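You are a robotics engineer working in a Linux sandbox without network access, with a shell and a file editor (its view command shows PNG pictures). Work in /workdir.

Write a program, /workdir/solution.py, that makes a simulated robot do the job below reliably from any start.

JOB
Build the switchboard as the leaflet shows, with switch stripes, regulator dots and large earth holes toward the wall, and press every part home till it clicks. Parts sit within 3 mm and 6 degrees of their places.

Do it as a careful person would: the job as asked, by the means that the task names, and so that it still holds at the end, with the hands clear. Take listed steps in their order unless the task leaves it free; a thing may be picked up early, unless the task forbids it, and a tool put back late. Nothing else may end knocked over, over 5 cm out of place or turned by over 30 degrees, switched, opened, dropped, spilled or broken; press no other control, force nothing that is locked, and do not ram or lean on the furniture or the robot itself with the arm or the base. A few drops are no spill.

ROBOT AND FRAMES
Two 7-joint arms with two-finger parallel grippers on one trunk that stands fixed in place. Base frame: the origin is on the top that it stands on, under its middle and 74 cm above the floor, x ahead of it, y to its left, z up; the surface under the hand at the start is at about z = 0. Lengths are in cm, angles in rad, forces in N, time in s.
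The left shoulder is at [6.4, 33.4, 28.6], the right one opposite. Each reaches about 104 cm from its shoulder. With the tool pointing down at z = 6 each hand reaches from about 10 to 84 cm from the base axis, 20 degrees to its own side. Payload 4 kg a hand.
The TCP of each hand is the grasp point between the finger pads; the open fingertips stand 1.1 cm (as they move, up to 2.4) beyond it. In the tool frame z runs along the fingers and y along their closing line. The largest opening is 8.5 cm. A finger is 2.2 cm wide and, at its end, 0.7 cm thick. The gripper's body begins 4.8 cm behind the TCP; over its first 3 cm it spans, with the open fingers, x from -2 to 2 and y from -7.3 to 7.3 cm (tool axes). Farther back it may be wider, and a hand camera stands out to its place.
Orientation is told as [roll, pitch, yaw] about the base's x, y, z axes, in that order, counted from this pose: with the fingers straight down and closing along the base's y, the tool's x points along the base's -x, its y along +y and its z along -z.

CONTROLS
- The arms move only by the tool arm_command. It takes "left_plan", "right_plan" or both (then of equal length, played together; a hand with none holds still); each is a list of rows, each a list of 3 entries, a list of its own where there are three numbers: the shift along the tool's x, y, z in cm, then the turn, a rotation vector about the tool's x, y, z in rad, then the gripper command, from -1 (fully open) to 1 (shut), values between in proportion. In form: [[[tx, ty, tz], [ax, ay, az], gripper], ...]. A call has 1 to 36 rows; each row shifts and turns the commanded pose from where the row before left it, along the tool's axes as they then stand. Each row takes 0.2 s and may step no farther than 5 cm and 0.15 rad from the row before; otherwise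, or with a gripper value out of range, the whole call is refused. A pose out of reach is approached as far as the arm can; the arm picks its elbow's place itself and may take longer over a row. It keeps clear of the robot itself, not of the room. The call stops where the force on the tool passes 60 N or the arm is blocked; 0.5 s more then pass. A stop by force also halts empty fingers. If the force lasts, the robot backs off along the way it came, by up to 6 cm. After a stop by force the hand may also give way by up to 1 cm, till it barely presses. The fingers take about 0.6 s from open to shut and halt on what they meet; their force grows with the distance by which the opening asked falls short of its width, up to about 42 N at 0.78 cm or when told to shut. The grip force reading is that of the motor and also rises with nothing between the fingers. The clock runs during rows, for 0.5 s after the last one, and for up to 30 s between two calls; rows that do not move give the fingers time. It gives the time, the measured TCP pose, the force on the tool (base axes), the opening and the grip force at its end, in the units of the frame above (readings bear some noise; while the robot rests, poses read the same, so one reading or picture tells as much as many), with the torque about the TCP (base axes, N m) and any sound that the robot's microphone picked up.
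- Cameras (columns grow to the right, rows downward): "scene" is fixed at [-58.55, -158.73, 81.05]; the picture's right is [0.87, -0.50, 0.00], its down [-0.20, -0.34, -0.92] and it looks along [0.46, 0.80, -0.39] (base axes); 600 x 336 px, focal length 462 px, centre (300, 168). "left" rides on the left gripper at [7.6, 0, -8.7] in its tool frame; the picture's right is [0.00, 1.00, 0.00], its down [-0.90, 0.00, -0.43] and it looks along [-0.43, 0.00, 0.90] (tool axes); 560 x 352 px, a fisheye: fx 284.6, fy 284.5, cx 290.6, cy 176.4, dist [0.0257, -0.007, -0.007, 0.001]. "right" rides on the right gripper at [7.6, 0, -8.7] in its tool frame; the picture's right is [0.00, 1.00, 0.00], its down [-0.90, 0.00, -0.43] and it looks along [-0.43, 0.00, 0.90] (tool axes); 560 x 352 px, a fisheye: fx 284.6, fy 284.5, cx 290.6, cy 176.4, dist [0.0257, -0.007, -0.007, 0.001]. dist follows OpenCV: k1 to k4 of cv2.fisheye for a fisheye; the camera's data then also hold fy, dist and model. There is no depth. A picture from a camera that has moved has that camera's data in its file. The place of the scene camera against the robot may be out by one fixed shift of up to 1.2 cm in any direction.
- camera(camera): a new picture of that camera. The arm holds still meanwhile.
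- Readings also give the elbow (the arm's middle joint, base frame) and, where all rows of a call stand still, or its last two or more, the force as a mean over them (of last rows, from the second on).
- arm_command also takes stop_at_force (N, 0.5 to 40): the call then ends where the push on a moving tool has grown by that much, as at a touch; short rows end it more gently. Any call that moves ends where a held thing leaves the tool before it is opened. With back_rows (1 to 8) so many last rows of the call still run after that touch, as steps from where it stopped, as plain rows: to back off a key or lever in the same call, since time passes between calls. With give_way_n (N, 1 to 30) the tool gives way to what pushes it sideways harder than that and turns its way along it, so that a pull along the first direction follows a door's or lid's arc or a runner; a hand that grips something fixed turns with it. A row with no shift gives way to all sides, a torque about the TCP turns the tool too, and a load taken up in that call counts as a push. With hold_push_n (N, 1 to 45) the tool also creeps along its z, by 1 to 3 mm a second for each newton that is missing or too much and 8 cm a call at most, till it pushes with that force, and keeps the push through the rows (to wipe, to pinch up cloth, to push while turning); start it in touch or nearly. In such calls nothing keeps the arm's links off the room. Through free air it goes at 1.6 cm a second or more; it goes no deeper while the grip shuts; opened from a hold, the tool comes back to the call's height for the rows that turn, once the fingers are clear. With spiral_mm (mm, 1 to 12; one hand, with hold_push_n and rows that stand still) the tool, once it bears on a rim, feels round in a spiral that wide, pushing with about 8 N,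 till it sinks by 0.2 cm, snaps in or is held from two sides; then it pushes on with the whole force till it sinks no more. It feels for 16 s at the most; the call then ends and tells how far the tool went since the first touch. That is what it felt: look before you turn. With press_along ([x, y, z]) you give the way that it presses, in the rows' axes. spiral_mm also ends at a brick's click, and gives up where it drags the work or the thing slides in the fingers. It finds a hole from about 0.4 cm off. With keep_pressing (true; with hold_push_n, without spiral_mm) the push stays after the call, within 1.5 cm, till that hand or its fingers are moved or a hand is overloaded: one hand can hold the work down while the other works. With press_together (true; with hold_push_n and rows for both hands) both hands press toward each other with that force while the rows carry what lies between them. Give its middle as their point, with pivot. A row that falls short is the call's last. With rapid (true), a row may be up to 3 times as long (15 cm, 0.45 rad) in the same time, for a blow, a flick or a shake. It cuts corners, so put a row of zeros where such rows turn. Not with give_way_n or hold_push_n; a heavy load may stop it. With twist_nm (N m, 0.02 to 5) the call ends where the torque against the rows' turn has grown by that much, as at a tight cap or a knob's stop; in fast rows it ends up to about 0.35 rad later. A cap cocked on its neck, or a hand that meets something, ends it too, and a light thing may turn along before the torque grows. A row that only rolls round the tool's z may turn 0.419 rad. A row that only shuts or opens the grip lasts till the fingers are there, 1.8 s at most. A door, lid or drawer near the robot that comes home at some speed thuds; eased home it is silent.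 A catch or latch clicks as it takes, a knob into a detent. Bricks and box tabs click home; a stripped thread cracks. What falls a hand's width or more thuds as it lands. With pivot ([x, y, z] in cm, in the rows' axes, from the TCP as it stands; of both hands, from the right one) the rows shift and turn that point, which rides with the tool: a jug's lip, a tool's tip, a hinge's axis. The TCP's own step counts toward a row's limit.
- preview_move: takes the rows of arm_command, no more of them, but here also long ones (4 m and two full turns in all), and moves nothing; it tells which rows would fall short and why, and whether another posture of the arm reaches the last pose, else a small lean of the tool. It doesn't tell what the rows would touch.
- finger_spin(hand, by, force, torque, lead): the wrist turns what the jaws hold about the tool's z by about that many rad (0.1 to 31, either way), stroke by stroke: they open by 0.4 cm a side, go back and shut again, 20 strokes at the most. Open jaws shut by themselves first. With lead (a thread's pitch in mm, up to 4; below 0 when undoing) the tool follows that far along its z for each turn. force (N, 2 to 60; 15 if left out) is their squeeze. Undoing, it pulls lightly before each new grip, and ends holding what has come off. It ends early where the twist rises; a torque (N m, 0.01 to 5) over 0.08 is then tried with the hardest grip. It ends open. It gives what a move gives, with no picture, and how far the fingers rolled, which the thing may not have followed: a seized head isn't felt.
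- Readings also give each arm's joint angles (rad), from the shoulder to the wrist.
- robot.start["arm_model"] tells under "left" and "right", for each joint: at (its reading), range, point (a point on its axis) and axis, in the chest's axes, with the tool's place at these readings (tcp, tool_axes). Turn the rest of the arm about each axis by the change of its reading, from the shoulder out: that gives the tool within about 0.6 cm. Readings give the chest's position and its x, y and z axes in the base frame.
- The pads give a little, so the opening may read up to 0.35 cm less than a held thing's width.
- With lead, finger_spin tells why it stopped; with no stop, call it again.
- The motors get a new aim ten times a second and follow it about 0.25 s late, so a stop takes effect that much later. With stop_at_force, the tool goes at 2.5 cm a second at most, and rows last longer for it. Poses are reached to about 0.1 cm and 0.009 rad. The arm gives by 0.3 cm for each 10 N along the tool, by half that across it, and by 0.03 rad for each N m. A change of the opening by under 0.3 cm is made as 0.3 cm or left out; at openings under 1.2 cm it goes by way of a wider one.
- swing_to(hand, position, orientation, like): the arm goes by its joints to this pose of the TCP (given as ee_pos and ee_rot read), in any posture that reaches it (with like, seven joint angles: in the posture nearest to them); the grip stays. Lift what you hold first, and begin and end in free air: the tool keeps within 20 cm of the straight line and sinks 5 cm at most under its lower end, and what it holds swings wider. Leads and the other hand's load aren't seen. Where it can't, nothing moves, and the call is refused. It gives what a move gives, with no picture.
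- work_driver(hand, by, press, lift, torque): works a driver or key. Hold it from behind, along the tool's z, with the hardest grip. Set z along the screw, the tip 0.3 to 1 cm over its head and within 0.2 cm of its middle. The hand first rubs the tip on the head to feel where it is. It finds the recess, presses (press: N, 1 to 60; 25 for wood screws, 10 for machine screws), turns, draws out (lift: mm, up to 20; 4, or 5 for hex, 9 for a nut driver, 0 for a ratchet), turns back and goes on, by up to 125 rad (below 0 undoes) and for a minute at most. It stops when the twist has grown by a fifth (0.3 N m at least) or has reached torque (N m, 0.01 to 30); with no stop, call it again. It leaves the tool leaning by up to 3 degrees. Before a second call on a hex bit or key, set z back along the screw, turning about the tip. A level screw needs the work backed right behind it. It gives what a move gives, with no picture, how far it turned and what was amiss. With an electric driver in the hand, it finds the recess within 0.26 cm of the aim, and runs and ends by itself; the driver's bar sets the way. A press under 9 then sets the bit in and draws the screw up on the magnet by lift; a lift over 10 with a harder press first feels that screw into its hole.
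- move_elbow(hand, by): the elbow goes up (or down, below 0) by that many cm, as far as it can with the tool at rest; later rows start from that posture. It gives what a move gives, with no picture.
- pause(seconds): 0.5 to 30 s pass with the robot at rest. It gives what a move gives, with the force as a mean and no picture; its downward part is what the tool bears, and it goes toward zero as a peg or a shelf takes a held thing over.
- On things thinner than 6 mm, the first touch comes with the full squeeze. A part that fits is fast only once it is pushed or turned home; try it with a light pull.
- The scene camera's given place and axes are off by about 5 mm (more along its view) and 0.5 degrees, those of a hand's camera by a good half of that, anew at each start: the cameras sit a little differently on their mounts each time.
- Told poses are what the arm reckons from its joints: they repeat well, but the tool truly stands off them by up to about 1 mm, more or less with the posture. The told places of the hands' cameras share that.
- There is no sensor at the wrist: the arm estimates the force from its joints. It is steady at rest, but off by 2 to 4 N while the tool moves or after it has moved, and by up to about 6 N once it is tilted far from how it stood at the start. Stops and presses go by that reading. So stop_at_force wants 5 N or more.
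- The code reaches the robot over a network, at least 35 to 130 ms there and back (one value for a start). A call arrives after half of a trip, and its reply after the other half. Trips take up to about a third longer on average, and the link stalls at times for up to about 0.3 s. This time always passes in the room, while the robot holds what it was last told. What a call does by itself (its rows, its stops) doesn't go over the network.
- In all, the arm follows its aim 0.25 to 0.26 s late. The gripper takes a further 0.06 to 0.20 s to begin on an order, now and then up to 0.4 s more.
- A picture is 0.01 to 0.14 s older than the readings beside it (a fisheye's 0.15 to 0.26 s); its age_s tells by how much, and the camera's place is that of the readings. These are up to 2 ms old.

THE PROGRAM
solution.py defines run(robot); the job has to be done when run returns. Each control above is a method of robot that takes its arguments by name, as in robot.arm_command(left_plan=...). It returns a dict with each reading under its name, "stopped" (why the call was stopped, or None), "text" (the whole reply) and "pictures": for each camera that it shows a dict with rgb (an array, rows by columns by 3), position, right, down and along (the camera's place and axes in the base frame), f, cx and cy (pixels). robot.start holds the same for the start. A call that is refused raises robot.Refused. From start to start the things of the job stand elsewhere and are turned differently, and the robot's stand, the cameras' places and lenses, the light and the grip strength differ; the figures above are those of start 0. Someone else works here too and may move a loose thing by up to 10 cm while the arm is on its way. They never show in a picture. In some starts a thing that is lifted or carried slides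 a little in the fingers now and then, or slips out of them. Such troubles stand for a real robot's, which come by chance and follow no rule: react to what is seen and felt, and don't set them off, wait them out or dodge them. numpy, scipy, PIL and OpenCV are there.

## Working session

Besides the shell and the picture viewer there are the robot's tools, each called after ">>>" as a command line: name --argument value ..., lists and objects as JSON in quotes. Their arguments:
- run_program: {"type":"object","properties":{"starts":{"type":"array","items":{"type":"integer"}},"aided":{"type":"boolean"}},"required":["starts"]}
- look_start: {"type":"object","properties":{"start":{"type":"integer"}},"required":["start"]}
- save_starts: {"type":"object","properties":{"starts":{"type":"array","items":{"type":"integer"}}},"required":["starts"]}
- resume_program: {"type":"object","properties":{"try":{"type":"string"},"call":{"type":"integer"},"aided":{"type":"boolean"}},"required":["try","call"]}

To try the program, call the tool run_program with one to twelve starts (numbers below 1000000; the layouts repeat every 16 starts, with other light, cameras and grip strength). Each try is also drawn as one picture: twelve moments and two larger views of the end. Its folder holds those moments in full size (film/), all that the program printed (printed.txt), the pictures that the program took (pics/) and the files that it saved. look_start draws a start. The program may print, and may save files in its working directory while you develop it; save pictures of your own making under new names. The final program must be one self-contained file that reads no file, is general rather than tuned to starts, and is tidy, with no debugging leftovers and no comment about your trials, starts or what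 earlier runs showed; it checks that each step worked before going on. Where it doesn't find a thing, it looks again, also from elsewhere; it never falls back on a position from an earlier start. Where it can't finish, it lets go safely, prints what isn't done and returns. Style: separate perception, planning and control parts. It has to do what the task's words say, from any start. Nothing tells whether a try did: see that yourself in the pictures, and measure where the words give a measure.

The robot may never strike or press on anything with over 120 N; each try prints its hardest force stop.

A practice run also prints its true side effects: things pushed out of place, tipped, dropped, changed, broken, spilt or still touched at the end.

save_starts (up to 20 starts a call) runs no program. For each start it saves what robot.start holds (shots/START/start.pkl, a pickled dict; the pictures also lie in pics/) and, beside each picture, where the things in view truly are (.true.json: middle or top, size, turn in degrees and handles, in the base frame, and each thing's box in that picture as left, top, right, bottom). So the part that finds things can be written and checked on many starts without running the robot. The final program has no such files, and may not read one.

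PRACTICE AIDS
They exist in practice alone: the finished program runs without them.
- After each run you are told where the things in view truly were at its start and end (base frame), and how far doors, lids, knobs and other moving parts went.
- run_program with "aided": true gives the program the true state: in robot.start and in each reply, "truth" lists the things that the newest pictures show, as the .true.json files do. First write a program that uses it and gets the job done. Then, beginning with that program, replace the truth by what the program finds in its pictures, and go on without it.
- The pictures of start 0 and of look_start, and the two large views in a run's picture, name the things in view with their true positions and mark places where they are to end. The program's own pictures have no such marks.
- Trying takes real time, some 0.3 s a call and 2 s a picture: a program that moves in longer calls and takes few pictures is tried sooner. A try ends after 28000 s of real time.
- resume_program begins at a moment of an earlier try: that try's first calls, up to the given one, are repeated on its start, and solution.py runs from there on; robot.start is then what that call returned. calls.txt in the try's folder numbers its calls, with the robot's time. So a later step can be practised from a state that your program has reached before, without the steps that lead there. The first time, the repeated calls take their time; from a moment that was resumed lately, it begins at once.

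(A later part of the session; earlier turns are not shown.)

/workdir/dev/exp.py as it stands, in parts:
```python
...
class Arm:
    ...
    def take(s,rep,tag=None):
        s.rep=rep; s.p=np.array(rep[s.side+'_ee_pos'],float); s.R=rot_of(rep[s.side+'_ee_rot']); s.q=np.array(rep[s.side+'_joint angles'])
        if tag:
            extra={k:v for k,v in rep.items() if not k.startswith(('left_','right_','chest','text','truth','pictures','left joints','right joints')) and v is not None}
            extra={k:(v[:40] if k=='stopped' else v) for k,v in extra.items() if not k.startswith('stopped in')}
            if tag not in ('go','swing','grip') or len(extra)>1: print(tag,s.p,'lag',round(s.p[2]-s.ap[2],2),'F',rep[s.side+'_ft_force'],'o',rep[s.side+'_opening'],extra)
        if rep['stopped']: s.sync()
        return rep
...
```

View /workdir/v/a.png

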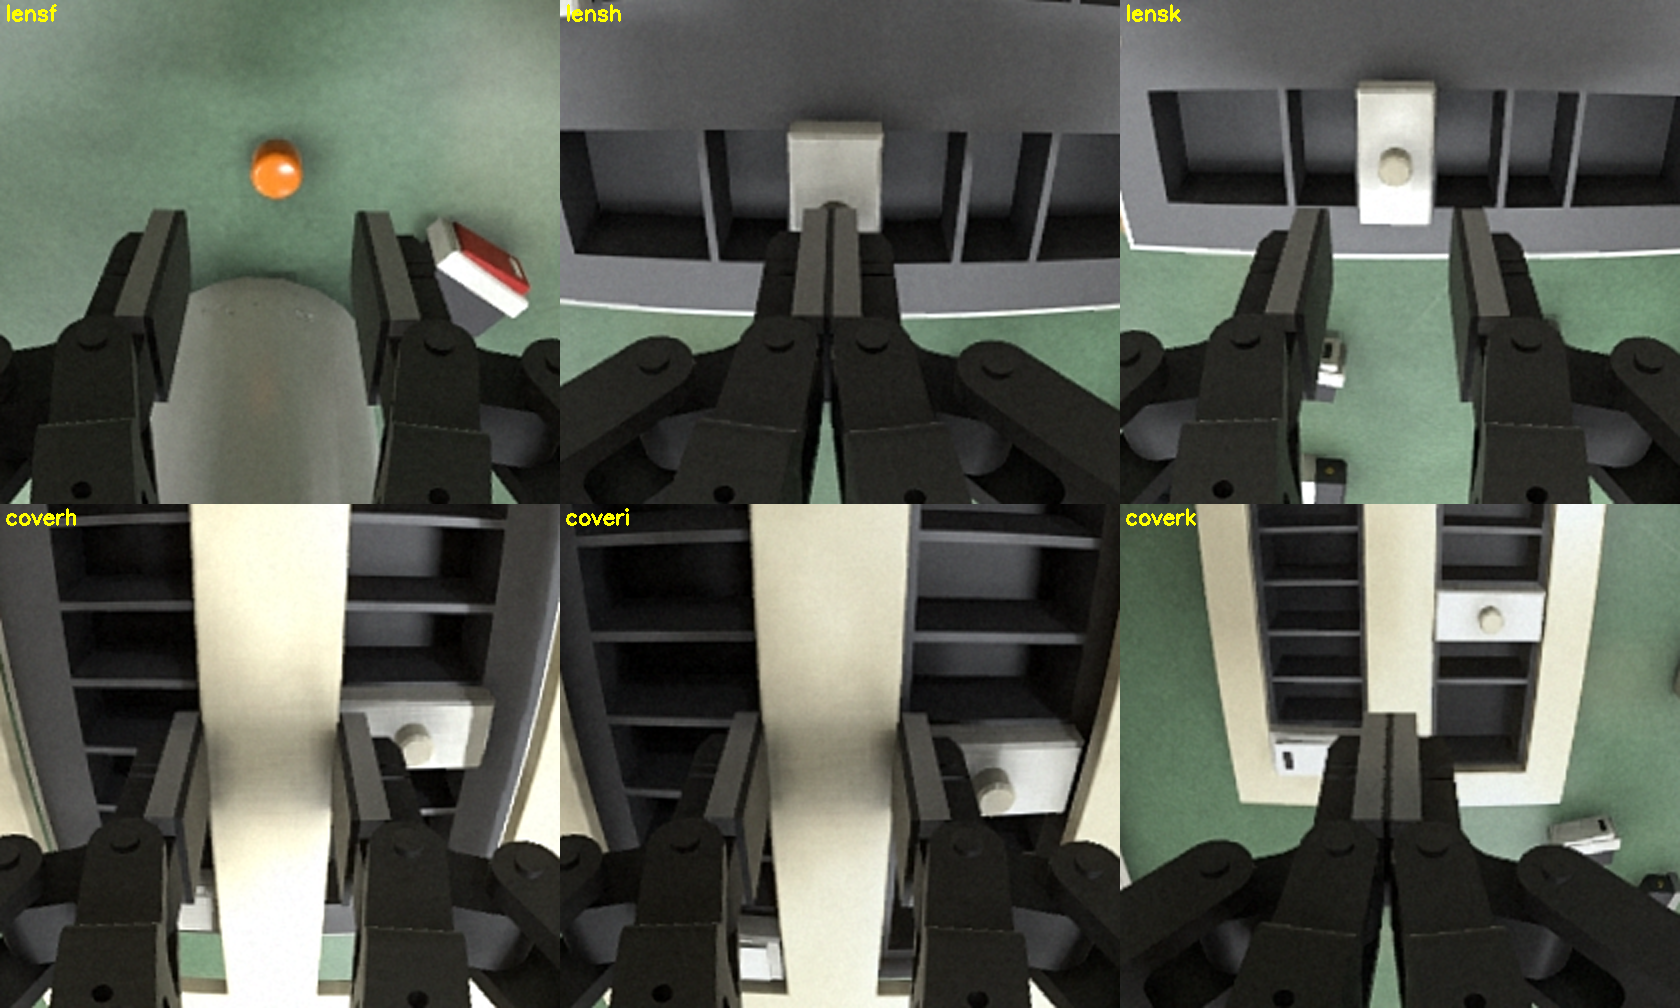

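```bash
cd /workdir; head -8 runs/009_start0/printed.txt | cut -c1-150; python3 - <<'E'
import json,glob,numpy as np
mins=[]
for s in range(16):
    T={}
    for c in ['scene','left','right']:
        for t in json.load(open(f'shots/{s}/pics/000_{c}.true.json'))['things']:
            T[(t['name'],tuple(t['centre']))]=t
    o=[]
    P=[np.array(t['centre'][:2]) for t in T.values() if 'cover' not in t['name']]
    md=min(np.linalg.norm(a-b) for i,a in enumerate(P) for b in P[:i])
    for t in T.values():
        c=np.array(t['centre'][:2]); l=np.linalg.norm(c-[6,33]); r=np.linalg.norm(c-[6,-33]); p=np.linalg.norm(c-[-3,0])
        if (not 26<l<70 and not 26<r<70) or p<13 or min(l,r)<17: o.append(f"{t['name'][:8]}({c[0]:.0f},{c[1]:.0f}) L{l:.0f} R{r:.0f} P{p:.0f}")
    print(s,'mind %.1f'%md,'; '.join(o), set(n for n,_ in T if not any(k in n for k in('module','lens','grip','d cover'))) or '')
E
```

```text
push8 [ 33.8  -22.    10.22] lag -0.13 F [1.2, 1.0, 9.5] o 0.0 {'t': 242.2}
push14 [ 33.81 -22.    10.21] lag -0.01 F [0.2, 2.9, 13.9] o 0.0 {'t': 243.8}
push20 [ 33.81 -22.    10.2 ] lag -0.01 F [-0.8, 5.2, 20.2] o 0.0 {'t': 245.4}
push26 [ 33.81 -22.01  10.19] lag -0.01 F [-1.9, 7.5, 25.8] o 0.0 {'t': 247.0}
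push32 [ 33.81 -21.97  10.08] lag -0.11 F [-2.9, 10.1, 31.2] o 0.0 {'t': 248.6, 'heard': 'snap'}
   truth regulator [33.8, -21.9, 6.9] 75.0 0 [6.1, 7.7]
pull [ 33.76 -21.96   7.39] lag -1.51 F [-1.7, -0.8, 9.4] o 4.48 {'t': 255.3}
pull [ 33.76 -21.96   7.39] lag -1.66 F [-0.9, -1.6, 6.4] o 4.48 {'t': 256.3}
0 mind 8.7 white sw(0,-9) L42 R25 P9; outlet m(17,-43) L76 R14 P47; grey bla(13,-20) L53 R15 P25; red swit(11,25) L10 R58 P29; outlet m(15,-57) L90 R26 P60; orange l(16,32) L10 R66 P37 
1 mind 5.4 white sw(13,-19) L52 R16 P25; white sw(5,-22) L55 R12 P23; red swit(10,18) L16 R51 P22 
2 mind 6.7 white sw(76,25) L71 R91 P83; grey bla(78,44) L73 R105 P92; regulato(7,16) L17 R49 P19; outlet m(28,34) L22 R71 P46; regulato(85,49) L80 R114 P100 
3 mind 7.1 grey bla(17,-26) L60 R13 P32 
4 mind 6.9 white sw(79,30) L73 R97 P88; grey bla(83,40) L77 R106 P95 
5 mind 6.9 white sw(75,45) L70 R104 P90; outlet m(25,34) L19 R70 P44; indicato(90,43) L84 R113 P102; grey bla(84,37) L78 R105 P95; red swit(87,25) L82 R100 P94 
6 mind 6.7 regulato(20,37) L14 R71 P43; red swit(76,38) L70 R99 P87 
7 mind 7.5 white sw(7,-23) L56 R10 P25; indicato(15,-22) L56 R14 P29 
8 mind 5.2 outlet m(12,21) L14 R54 P26 
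9 mind 5.7 red swit(28,-38) L74 R23 P49 
10 mind 7.2 grey bla(71,-63) L116 R72 P97; outlet m(13,-43) L76 R12 P46; switchbo(15,-20) L54 R16 P27 
11 mind 7.4 white sw(8,7) L26 R40 P13; grey bla(18,-22) L57 R16 P30 
12 mind 8.2 white sw(19,-30) L64 R13 P37; orange l(7,-4) L37 R29 P11 
13 mind 8.6 red swit(10,0) L33 R33 P13; outlet m(74,-62) L116 R74 P98; regulato(13,-28) L61 R9 P32 
14 mind 8.3 white sw(24,-40) L75 R19 P48; regulato(8,-17) L50 R16 P20 
15 mind 7.7 white sw(19,-33) L68 R13 P40; regulato(71,-65) L118 R72 P99; outlet m(27,-46) L82 R25 P55; red swit(15,-22) L56 R14 P29 
```

```bash
cd /workdir; mkdir -p src; cat > src/a_head.py <<'E'
"""Builds the modular switchboard with two arms and their hand cameras.

Sections: geometry, the product, perception, planning, control, the job.
Lengths are in cm, angles in rad, forces in N. A pose is a 4 x 4 matrix.
"""
import itertools
from dataclasses import dataclass, field

import cv2
import numpy as np
from scipy import ndimage, optimize
from scipy.spatial import ConvexHull
from scipy.spatial.transform import Rotation

# ======================================================================================
# Geometry
# ======================================================================================

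X, Y, Z = np.eye(3)
POINTING_DOWN = np.diag([-1.0, 1.0, -1.0])


class Trouble(Exception):
    """A step did not work; the job looks again and tries anew."""


def unit(v):
    return v / np.maximum(np.linalg.norm(v, axis=-1, keepdims=True), 1e-9)


def turn(vector):
    return Rotation.from_rotvec(vector).as_matrix()


def turn_vector(matrix):
    return Rotation.from_matrix(matrix).as_rotvec()


def pose(position=(0, 0, 0), axes=np.eye(3)):
    result = np.eye(4)
    result[:3, :3], result[:3, 3] = axes, position
    return result


def flat_pose(x, y, z, yaw):
    c, s = np.cos(yaw), np.sin(yaw)
    return np.array([[c, -s, 0, x], [s, c, 0, y], [0, 0, 1, z], [0, 0, 0, 1.0]])


def inverse(a):
    return pose(-a[:3, :3].T @ a[:3, 3], a[:3, :3].T)


def place(a, points):
    return np.asarray(points, float) @ a[:3, :3].T + a[:3, 3]


def shifted(a, shift):
    result = np.array(a)
    result[..., :3, 3] += shift
    return result


def yaw_of(a):
    return np.arctan2(a[1, 0], a[0, 0])


def apart(a, b):
    """Horizontal distance between two points."""
    return float(np.hypot(a[0] - b[0], a[1] - b[1]))


def pose_gap(a, b):
    return np.linalg.norm(a[:3, 3] - b[:3, 3]), np.linalg.norm(turn_vector(a[:3, :3].T @ b[:3, :3]))


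def tool_axes(yaw, tilt=0.0):
    """Tool axes with the camera toward yaw; a tilt above 0 lifts the camera."""
    return turn(Z * (yaw + np.pi)) @ turn(Y * tilt) @ POINTING_DOWN


def grid(*axes):
    return np.stack(np.meshgrid(*axes, indexing="ij"), -1).reshape(-1, len(axes)).astype(float)


@dataclass
class Box:
    frame: np.ndarray
    half: np.ndarray

    @staticmethod
    def between(frame, low, high):
        low, high = np.array(low, float), np.array(high, float)
        return Box(frame @ pose((low + high) / 2), (high - low) / 2)

    def corners(self, margin=0.0):
        return place(self.frame, grid([-1, 1], [-1, 1], [-1, 1]) * (self.half + margin))

    def distance(self, points):
        excess = np.abs((points - self.frame[:3, 3]) @ self.frame[:3, :3]) - self.half
        outside = np.maximum(excess, 0)
        return np.sqrt((outside * outside).sum(-1)) + np.minimum(excess.max(-1), 0)


@dataclass
class Capsule:
    a: np.ndarray
    b: np.ndarray
    radius: float

    def distance(self, points):
        line, offset = self.b - self.a, points - self.a
        share = np.clip(offset @ line / (line @ line), 0, 1)
        return np.linalg.norm(offset - share[..., None] * line, axis=-1) - self.radius

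E
cat > src/c_picture.py <<'E'

# ======================================================================================
# Perception: pictures
# ======================================================================================

class Picture:
    """One camera picture with its projection. The camera frame is right, down, along."""

    def __init__(self, data, correction=np.eye(4)):
        self.rgb = np.asarray(data["rgb"], np.float32)
        axes = np.array([data["right"], data["down"], data["along"]], float).T
        self.told = pose(data["position"], Rotation.from_matrix(axes).as_matrix())
        self.frame = self.told @ correction
        self.focal = np.array([data["f"], data.get("fy", data["f"])], float)
        self.centre = np.array([data["cx"], data["cy"]], float)
        self.fisheye = np.array(data["dist"], float) if data.get("model") == "fisheye" else None
        self.size = np.array(self.rgb.shape[1::-1])
        self.usable = np.ones(self.rgb.shape[:2], np.uint8)
        if self.fisheye is not None:
            self.usable[:] = 0
            cv2.circle(self.usable, tuple(self.centre.astype(int).tolist()), 312, 1, -1)

    @property
    def eye(self):
        return self.frame[:3, 3]

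    def project(self, points, frame=None):
        frame = self.frame if frame is None else frame
        local = (points - frame[:3, 3]) @ frame[:3, :3]
        if self.fisheye is None:
            return self.centre + self.focal * local[..., :2] / np.maximum(local[..., 2:], 1e-3)
        radius = np.maximum(np.hypot(local[..., 0], local[..., 1]), 1e-9)
        angle = np.minimum(np.arctan2(radius, local[..., 2]), 1.45)
        bent = angle * np.polyval(np.r_[self.fisheye[::-1], 1], angle * angle)
        return self.centre + self.focal * local[..., :2] * (bent / radius)[..., None]

    def on_plane(self, pixels, height):
        """Where the rays of these pixels of a fisheye picture meet a level plane."""
        flat = (np.asarray(pixels, float) - self.centre) / self.focal
        bent = np.maximum(np.linalg.norm(flat, axis=-1, keepdims=True), 1e-9)
        angle = bent
        for _ in range(6):
            angle = bent / np.polyval(np.r_[self.fisheye[::-1], 1], angle * angle)
        ray = np.concatenate([flat * np.sin(angle) / bent, np.cos(angle)], -1) @ self.frame[:3, :3].T
        return self.eye + ray * (height - self.eye[2]) / np.minimum(ray[..., 2:], -1e-3)

    def sample(self, image, pixels, method=cv2.INTER_LINEAR):
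        pixels = np.clip(pixels, -1e4, 1e4).astype(np.float32)
        if pixels.ndim == 2:
            rows = -(-len(pixels) // 1000)
            padded = np.resize(pixels, (rows, 1000, 2))
            values = cv2.remap(image, padded, None, method)
            return values.reshape((-1,) + image.shape[2:])[:len(pixels)]
        return cv2.remap(image, pixels, None, method)

    def shows(self, pixels):
        return self.sample(self.usable, pixels, cv2.INTER_NEAREST) > 0

    def outline(self, corners, image, value):
        """Paints the silhouette of the convex hull of these points."""
        first, second = np.triu_indices(len(corners), 1)
        share = np.linspace(0, 1, 9)[:, None, None]
        points = (corners[first] * share + corners[second] * (1 - share)).reshape(-1, 3)
        points = points[(points - self.eye) @ self.frame[:3, 2] > 0.5]
        if len(points) > 2:
            hull = cv2.convexHull(np.clip(self.project(points), -3000, 3000).round().astype(np.int32))
            cv2.fillConvexPoly(image, hull, value)

    def hide(self, boxes, margin=0.0):
        for box in boxes:
            self.outline(box.corners(margin), self.usable, 0)


def colour_features(rgb):
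    """Log brightness, and the red and blue shares against green."""
    logs = np.log(rgb + 6.0)
    return np.stack([logs.mean(-1), logs[..., 0] - logs[..., 1], logs[..., 2] - logs[..., 1]], -1)


def ramp(value, zero, one):
    return np.clip((value - zero) / (one - zero), 0, 1)


def greenness(features):
    """How much greener than grey a colour is; low for wood, floor and all parts."""
    red, blue = features[..., 1], features[..., 2]
    return np.minimum(-(red + blue) / 2, 0.06 - 1.2 * red)

E
cat > dev/t_find.py <<'E'
exec(open('src/a_head.py').read()+open('src/c_picture.py').read())
import pickle,time
BOARD_TOP=5.15
def tipz(o): return 2.4-5.69+np.sqrt(32.66-(o/2-.5)**2)
def finger_boxes(tool,o):
    t=tipz(o); h=o/2; out=[]
    for s in (-1,1):
        for x,y,z in ((1.1,(h,h+1.45),(t-4,t)),(1.9,(h-1.0 if 0 else h,h+3.4),(t-6.5,t-3.6))):
            out.append(Box.between(tool,(-x,min(s*y[0],s*y[1]),z[0]),(x,max(s*y[0],s*y[1]),z[1])))
    out.append(Box.between(tool,(-2,-7.3,-8),(2,7.3,-4.6)))
    return out
def find_board(pictures,count=4):
    step=.5; xs,ys=np.arange(-15,105,step),np.arange(-85,85,step)
    plane=grid(xs,ys,[BOARD_TOP]).reshape(len(xs),len(ys),3)
    evidence=np.zeros(plane.shape[:2]+(2,),np.float32)
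    for p in pictures:
        f=colour_features(cv2.GaussianBlur(p.rgb,(0,0),.6)); green=greenness(f)
        table=np.median(f[green>np.percentile(green,80)],0)
        dark=ramp(f[...,0]-table[0],.55,.3)*ramp(green,.13,.05)*ramp(f[...,1]-f[...,2]-(table[1]-table[2]),.4,.2)
        px=p.project(plane); ok=p.shows(px).astype(np.float32); d=p.sample(dark.astype(np.float32),px)*ok
        lum=p.sample(f[...,0],px); mean=cv2.GaussianBlur(lum*d,(0,0),5)/(cv2.GaussianBlur(d,(0,0),5)+1e-3)
        evidence[...,0]+=(2*d-1)*ok; evidence[...,1]+=np.clip(lum-mean,-.4,.4)*d
    k=grid(*[np.arange(-34,35)*step]*2).reshape(69,69,2); best=np.full(plane.shape[:2],-9.); ang=best*0
    for yaw in np.radians(np.arange(0,180,4)):
        u,v=np.abs(k@[np.cos(yaw),np.sin(yaw)]),np.abs(k@[-np.sin(yaw),np.cos(yaw)])
        ins=(u<10.9)&(v<7.7); ring=(u<14)&(v<11)&((u>11.4)|(v>8.2)); rows=(u<9.1)&(np.abs(v-3.75)<2.05)
        s=cv2.filter2D(evidence[...,0],-1,(ins/ins.sum()-.5*ring/ring.sum()).astype(np.float32))+3*cv2.filter2D(evidence[...,1],-1,((ins&~rows)/(ins&~rows).sum()-rows/rows.sum()).astype(np.float32))
        ang[s>best]=yaw; best=np.maximum(best,s)
    out=[]
    for _ in range(count):
        i,j=np.unravel_index(best.argmax(),best.shape); out.append((xs[i],ys[j],ang[i,j],best[i,j])); best[np.hypot(plane[...,0]-xs[i],plane[...,1]-ys[j])<12]=-9
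    return out
ims=[]; res={}
for s in range(16):
    d=pickle.load(open(f'shots/{s}/start.pkl','rb')); P=[]
    for c,v in d['pictures'].items():
        p=Picture(v); P.append(p)
        if c!='scene': p.hide(finger_boxes(pose(d[c+'_ee_pos'],Rotation.from_euler('xyz',d[c+'_ee_rot']).as_matrix()@POINTING_DOWN),8.5),.3)
    t=time.time(); r=find_board(P); x,y,yaw,sc=r[0]
    T={}
    for c in ['scene','left','right']:
        for th in __import__('json').load(open(f'shots/{s}/pics/000_{c}.true.json'))['things']: T[(th['name'],tuple(th['centre']))]=th
    cov=[th for th in T.values() if 'cover' in th['name']][0]
    if (np.array(cov['centre'][:2])-[x,y])@[np.cos(yaw),np.sin(yaw)]<0: yaw-=np.pi
    B=flat_pose(x,y,0,yaw); L=place(inverse(B),[th['centre'] for th in T.values()]); res[s]=(x,y,yaw)
    print(s,x,y,round(np.degrees(yaw)),'scores',np.round([a[3] for a in r],2),'parts u',L[:,0].min().round(),L[:,0].max().round(),'v',L[:,1].min().round(),L[:,1].max().round(),'cover',place(inverse(B),cov['centre']).round()[:2],round((cov['yaw']-np.degrees(yaw)+180)%360-180))
    G=place(B,grid(np.arange(55,-55,-.4),np.arange(-90,90,.4),[0])[:,[1,0,2]]).reshape(275,450,3); im=np.zeros((275,450,3),np.float32); w=np.zeros((275,450,1),np.float32)
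    for p in P:
        px=p.project(G); ok=p.shows(px)[...,None]*(1 if p.fisheye is not None else .001); im+=p.sample(p.rgb,px)*ok; w+=ok
    im=(im/(w+1e-6))[...,::-1].astype(np.uint8).copy(); cv2.rectangle(im,(225-28,137-20),(225+28,137+20),(0,0,255)); cv2.putText(im,str(s),(5,20),0,.7,(0,255,255),2)
    for b in ([6,33,0],[6,-33,0],[-3,0,0]): u,v,_=place(inverse(B),b); cv2.circle(im,(int(225+u*2.5),int(137-v*2.5)),11,(255,0,255))
    ims.append(im)
pickle.dump(res,open('dev/boards.pkl','wb'))
cv2.imwrite('v/a.png',np.vstack([np.hstack(ims[i:i+4]) for i in range(0,16,4)]))
E
python3 dev/t_find.py
```

```text
0 30.0 -15.0 -92 scores [4.54 1.48 1.4  1.38] parts u -47.0 47.0 v -30.0 18.0 cover [34.  8.] 3
1 40.0 -19.5 -44 scores [6.59 1.77 1.63 1.21] parts u -47.0 32.0 v -26.0 20.0 cover [32.  0.] 9
2 46.0 24.5 -136 scores [8.33 2.14 2.04 1.04] parts u -45.0 34.0 v -24.0 21.0 cover [33.  5.] -9
3 46.0 -25.0 -44 scores [8.66 2.25 1.99 1.01] parts u -42.0 34.0 v -22.0 22.0 cover [25.  6.] 1
4 46.0 24.5 -132 scores [6.95 2.31 1.79 1.16] parts u -44.0 37.0 v -28.0 21.0 cover [27.  6.] -6
5 46.0 25.0 -136 scores [7.03 2.11 1.79 1.15] parts u -44.0 40.0 v -25.0 28.0 cover [31. -2.] 9
6 46.0 24.0 -136 scores [6.13 1.89 1.28 1.15] parts u -38.0 37.0 v -27.0 12.0 cover [26.  4.] -12
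7 39.0 -18.0 -44 scores [5.88 1.74 1.38 1.26] parts u -44.0 35.0 v -26.0 16.0 cover [28.  3.] -19
8 39.0 18.0 -136 scores [7.85 2.07 2.   1.12] parts u -45.0 32.0 v -21.0 17.0 cover [32.  2.] 2
9 42.0 -21.0 -44 scores [7.52 2.33 2.3  1.19] parts u -46.0 48.0 v -24.0 15.0 cover [27.  4.] -2
10 32.0 -39.0 136 scores [5.65 1.75 1.45 0.79] parts u -45.0 33.0 v -30.0 16.0 cover [25. -2.] -3
11 46.0 -25.0 -44 scores [7.41 2.08 1.55 1.19] parts u -50.0 36.0 v -18.0 14.0 cover [33.  7.] 1
12 46.0 -25.0 -44 scores [7.62 3.25 2.   0.99] parts u -43.0 30.0 v -22.0 26.0 cover [30.  4.] -16
13 46.0 -24.5 -44 scores [7.74 1.91 1.82 1.3 ] parts u -43.0 46.0 v -26.0 21.0 cover [31.  9.] 4
14 46.0 -25.0 -44 scores [8.5  2.12 2.01 1.28] parts u -48.0 35.0 v -27.0 21.0 cover [35.  3.] 14
15 45.5 -25.0 -44 scores [7.32 2.38 1.95 1.13] parts u -45.0 46.0 v -28.0 28.0 cover [28.  5.] -15
```

View /workdir/v/a.png

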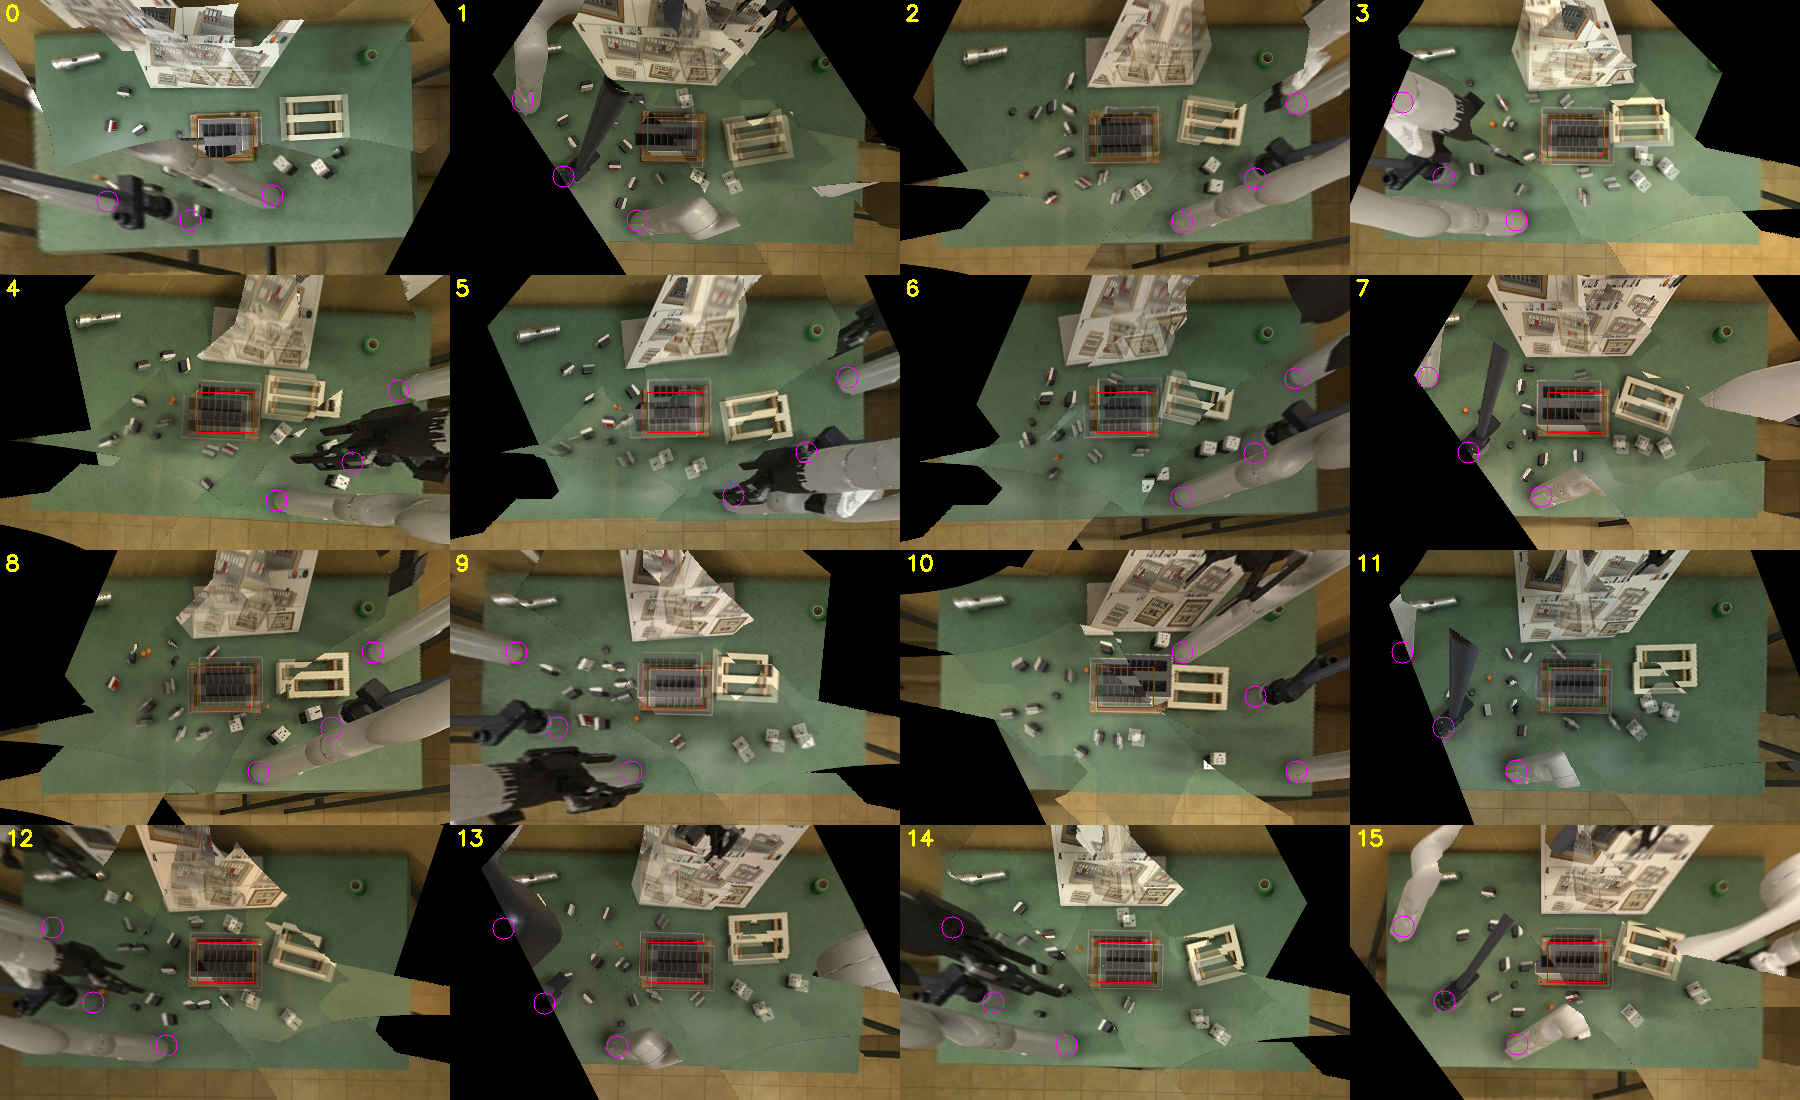

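```bash
cd /workdir; ls; ls src dev runs; cat src/a_head.py; cat src/c_picture.py
```

```text
dev
pics
runs
shots
solution.py
src
start0
v
dev:
base.py
boards.pkl
exp.py
measure_board.py
mont.py
mv.py
t_find.py

runs:
002_start1
003_start0
004_start0
005_start0
006_start0
007_start0
008_start0
009_start0

src:
a_head.py
c_picture.py
"""Builds the modular switchboard with two arms and their hand cameras.

Sections: geometry, the product, perception, planning, control, the job.
Lengths are in cm, angles in rad, forces in N. A pose is a 4 x 4 matrix.
"""
import itertools
from dataclasses import dataclass, field

import cv2
import numpy as np
from scipy import ndimage, optimize
from scipy.spatial import ConvexHull
from scipy.spatial.transform import Rotation

# ======================================================================================
# Geometry
# ======================================================================================

X, Y, Z = np.eye(3)
POINTING_DOWN = np.diag([-1.0, 1.0, -1.0])


class Trouble(Exception):
    """A step did not work; the job looks again and tries anew."""


def unit(v):
    return v / np.maximum(np.linalg.norm(v, axis=-1, keepdims=True), 1e-9)


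def turn(vector):
    return Rotation.from_rotvec(vector).as_matrix()


def turn_vector(matrix):
    return Rotation.from_matrix(matrix).as_rotvec()


def pose(position=(0, 0, 0), axes=np.eye(3)):
    result = np.eye(4)
    result[:3, :3], result[:3, 3] = axes, position
    return result


def flat_pose(x, y, z, yaw):
    c, s = np.cos(yaw), np.sin(yaw)
    return np.array([[c, -s, 0, x], [s, c, 0, y], [0, 0, 1, z], [0, 0, 0, 1.0]])


def inverse(a):
    return pose(-a[:3, :3].T @ a[:3, 3], a[:3, :3].T)


def place(a, points):
    return np.asarray(points, float) @ a[:3, :3].T + a[:3, 3]


def shifted(a, shift):
    result = np.array(a)
    result[..., :3, 3] += shift
    return result


def yaw_of(a):
    return np.arctan2(a[1, 0], a[0, 0])


def apart(a, b):
    """Horizontal distance between two points."""
    return float(np.hypot(a[0] - b[0], a[1] - b[1]))


def pose_gap(a, b):
    return np.linalg.norm(a[:3, 3] - b[:3, 3]), np.linalg.norm(turn_vector(a[:3, :3].T @ b[:3, :3]))


def tool_axes(yaw, tilt=0.0):
    """Tool axes with the camera toward yaw; a tilt above 0 lifts the camera."""
    return turn(Z * (yaw + np.pi)) @ turn(Y * tilt) @ POINTING_DOWN


def grid(*axes):
    return np.stack(np.meshgrid(*axes, indexing="ij"), -1).reshape(-1, len(axes)).astype(float)


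@dataclass
class Box:
    frame: np.ndarray
    half: np.ndarray

    @staticmethod
    def between(frame, low, high):
        low, high = np.array(low, float), np.array(high, float)
        return Box(frame @ pose((low + high) / 2), (high - low) / 2)

    def corners(self, margin=0.0):
        return place(self.frame, grid([-1, 1], [-1, 1], [-1, 1]) * (self.half + margin))

    def distance(self, points):
        excess = np.abs((points - self.frame[:3, 3]) @ self.frame[:3, :3]) - self.half
        outside = np.maximum(excess, 0)
        return np.sqrt((outside * outside).sum(-1)) + np.minimum(excess.max(-1), 0)


@dataclass
class Capsule:
    a: np.ndarray
    b: np.ndarray
    radius: float

    def distance(self, points):
        line, offset = self.b - self.a, points - self.a
        share = np.clip(offset @ line / (line @ line), 0, 1)
        return np.linalg.norm(offset - share[..., None] * line, axis=-1) - self.radius


# ======================================================================================
# Perception: pictures
# ======================================================================================

class Picture:
    """One camera picture with its projection. The camera frame is right, down, along."""

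    def __init__(self, data, correction=np.eye(4)):
        self.rgb = np.asarray(data["rgb"], np.float32)
        axes = np.array([data["right"], data["down"], data["along"]], float).T
        self.told = pose(data["position"], Rotation.from_matrix(axes).as_matrix())
        self.frame = self.told @ correction
        self.focal = np.array([data["f"], data.get("fy", data["f"])], float)
        self.centre = np.array([data["cx"], data["cy"]], float)
        self.fisheye = np.array(data["dist"], float) if data.get("model") == "fisheye" else None
        self.size = np.array(self.rgb.shape[1::-1])
        self.usable = np.ones(self.rgb.shape[:2], np.uint8)
        if self.fisheye is not None:
            self.usable[:] = 0
            cv2.circle(self.usable, tuple(self.centre.astype(int).tolist()), 312, 1, -1)

    @property
    def eye(self):
        return self.frame[:3, 3]

    def project(self, points, frame=None):
        frame = self.frame if frame is None else frame
        local = (points - frame[:3, 3]) @ frame[:3, :3]
        if self.fisheye is None:
            return self.centre + self.focal * local[..., :2] / np.maximum(local[..., 2:], 1e-3)
        radius = np.maximum(np.hypot(local[..., 0], local[..., 1]), 1e-9)
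        angle = np.minimum(np.arctan2(radius, local[..., 2]), 1.45)
        bent = angle * np.polyval(np.r_[self.fisheye[::-1], 1], angle * angle)
        return self.centre + self.focal * local[..., :2] * (bent / radius)[..., None]

    def on_plane(self, pixels, height):
        """Where the rays of these pixels of a fisheye picture meet a level plane."""
        flat = (np.asarray(pixels, float) - self.centre) / self.focal
        bent = np.maximum(np.linalg.norm(flat, axis=-1, keepdims=True), 1e-9)
        angle = bent
        for _ in range(6):
            angle = bent / np.polyval(np.r_[self.fisheye[::-1], 1], angle * angle)
        ray = np.concatenate([flat * np.sin(angle) / bent, np.cos(angle)], -1) @ self.frame[:3, :3].T
        return self.eye + ray * (height - self.eye[2]) / np.minimum(ray[..., 2:], -1e-3)

    def sample(self, image, pixels, method=cv2.INTER_LINEAR):
        pixels = np.clip(pixels, -1e4, 1e4).astype(np.float32)
        if pixels.ndim == 2:
            rows = -(-len(pixels) // 1000)
            padded = np.resize(pixels, (rows, 1000, 2))
            values = cv2.remap(image, padded, None, method)
            return values.reshape((-1,) + image.shape[2:])[:len(pixels)]
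        return cv2.remap(image, pixels, None, method)

    def shows(self, pixels):
        return self.sample(self.usable, pixels, cv2.INTER_NEAREST) > 0

    def outline(self, corners, image, value):
        """Paints the silhouette of the convex hull of these points."""
        first, second = np.triu_indices(len(corners), 1)
        share = np.linspace(0, 1, 9)[:, None, None]
        points = (corners[first] * share + corners[second] * (1 - share)).reshape(-1, 3)
        points = points[(points - self.eye) @ self.frame[:3, 2] > 0.5]
        if len(points) > 2:
            hull = cv2.convexHull(np.clip(self.project(points), -3000, 3000).round().astype(np.int32))
            cv2.fillConvexPoly(image, hull, value)

    def hide(self, boxes, margin=0.0):
        for box in boxes:
            self.outline(box.corners(margin), self.usable, 0)


def colour_features(rgb):
    """Log brightness, and the red and blue shares against green."""
    logs = np.log(rgb + 6.0)
    return np.stack([logs.mean(-1), logs[..., 0] - logs[..., 1], logs[..., 2] - logs[..., 1]], -1)


def ramp(value, zero, one):
    return np.clip((value - zero) / (one - zero), 0, 1)


def greenness(features):
    """How much greener than grey a colour is; low for wood, floor and all parts."""
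    red, blue = features[..., 1], features[..., 2]
    return np.minimum(-(red + blue) / 2, 0.06 - 1.2 * red)
```

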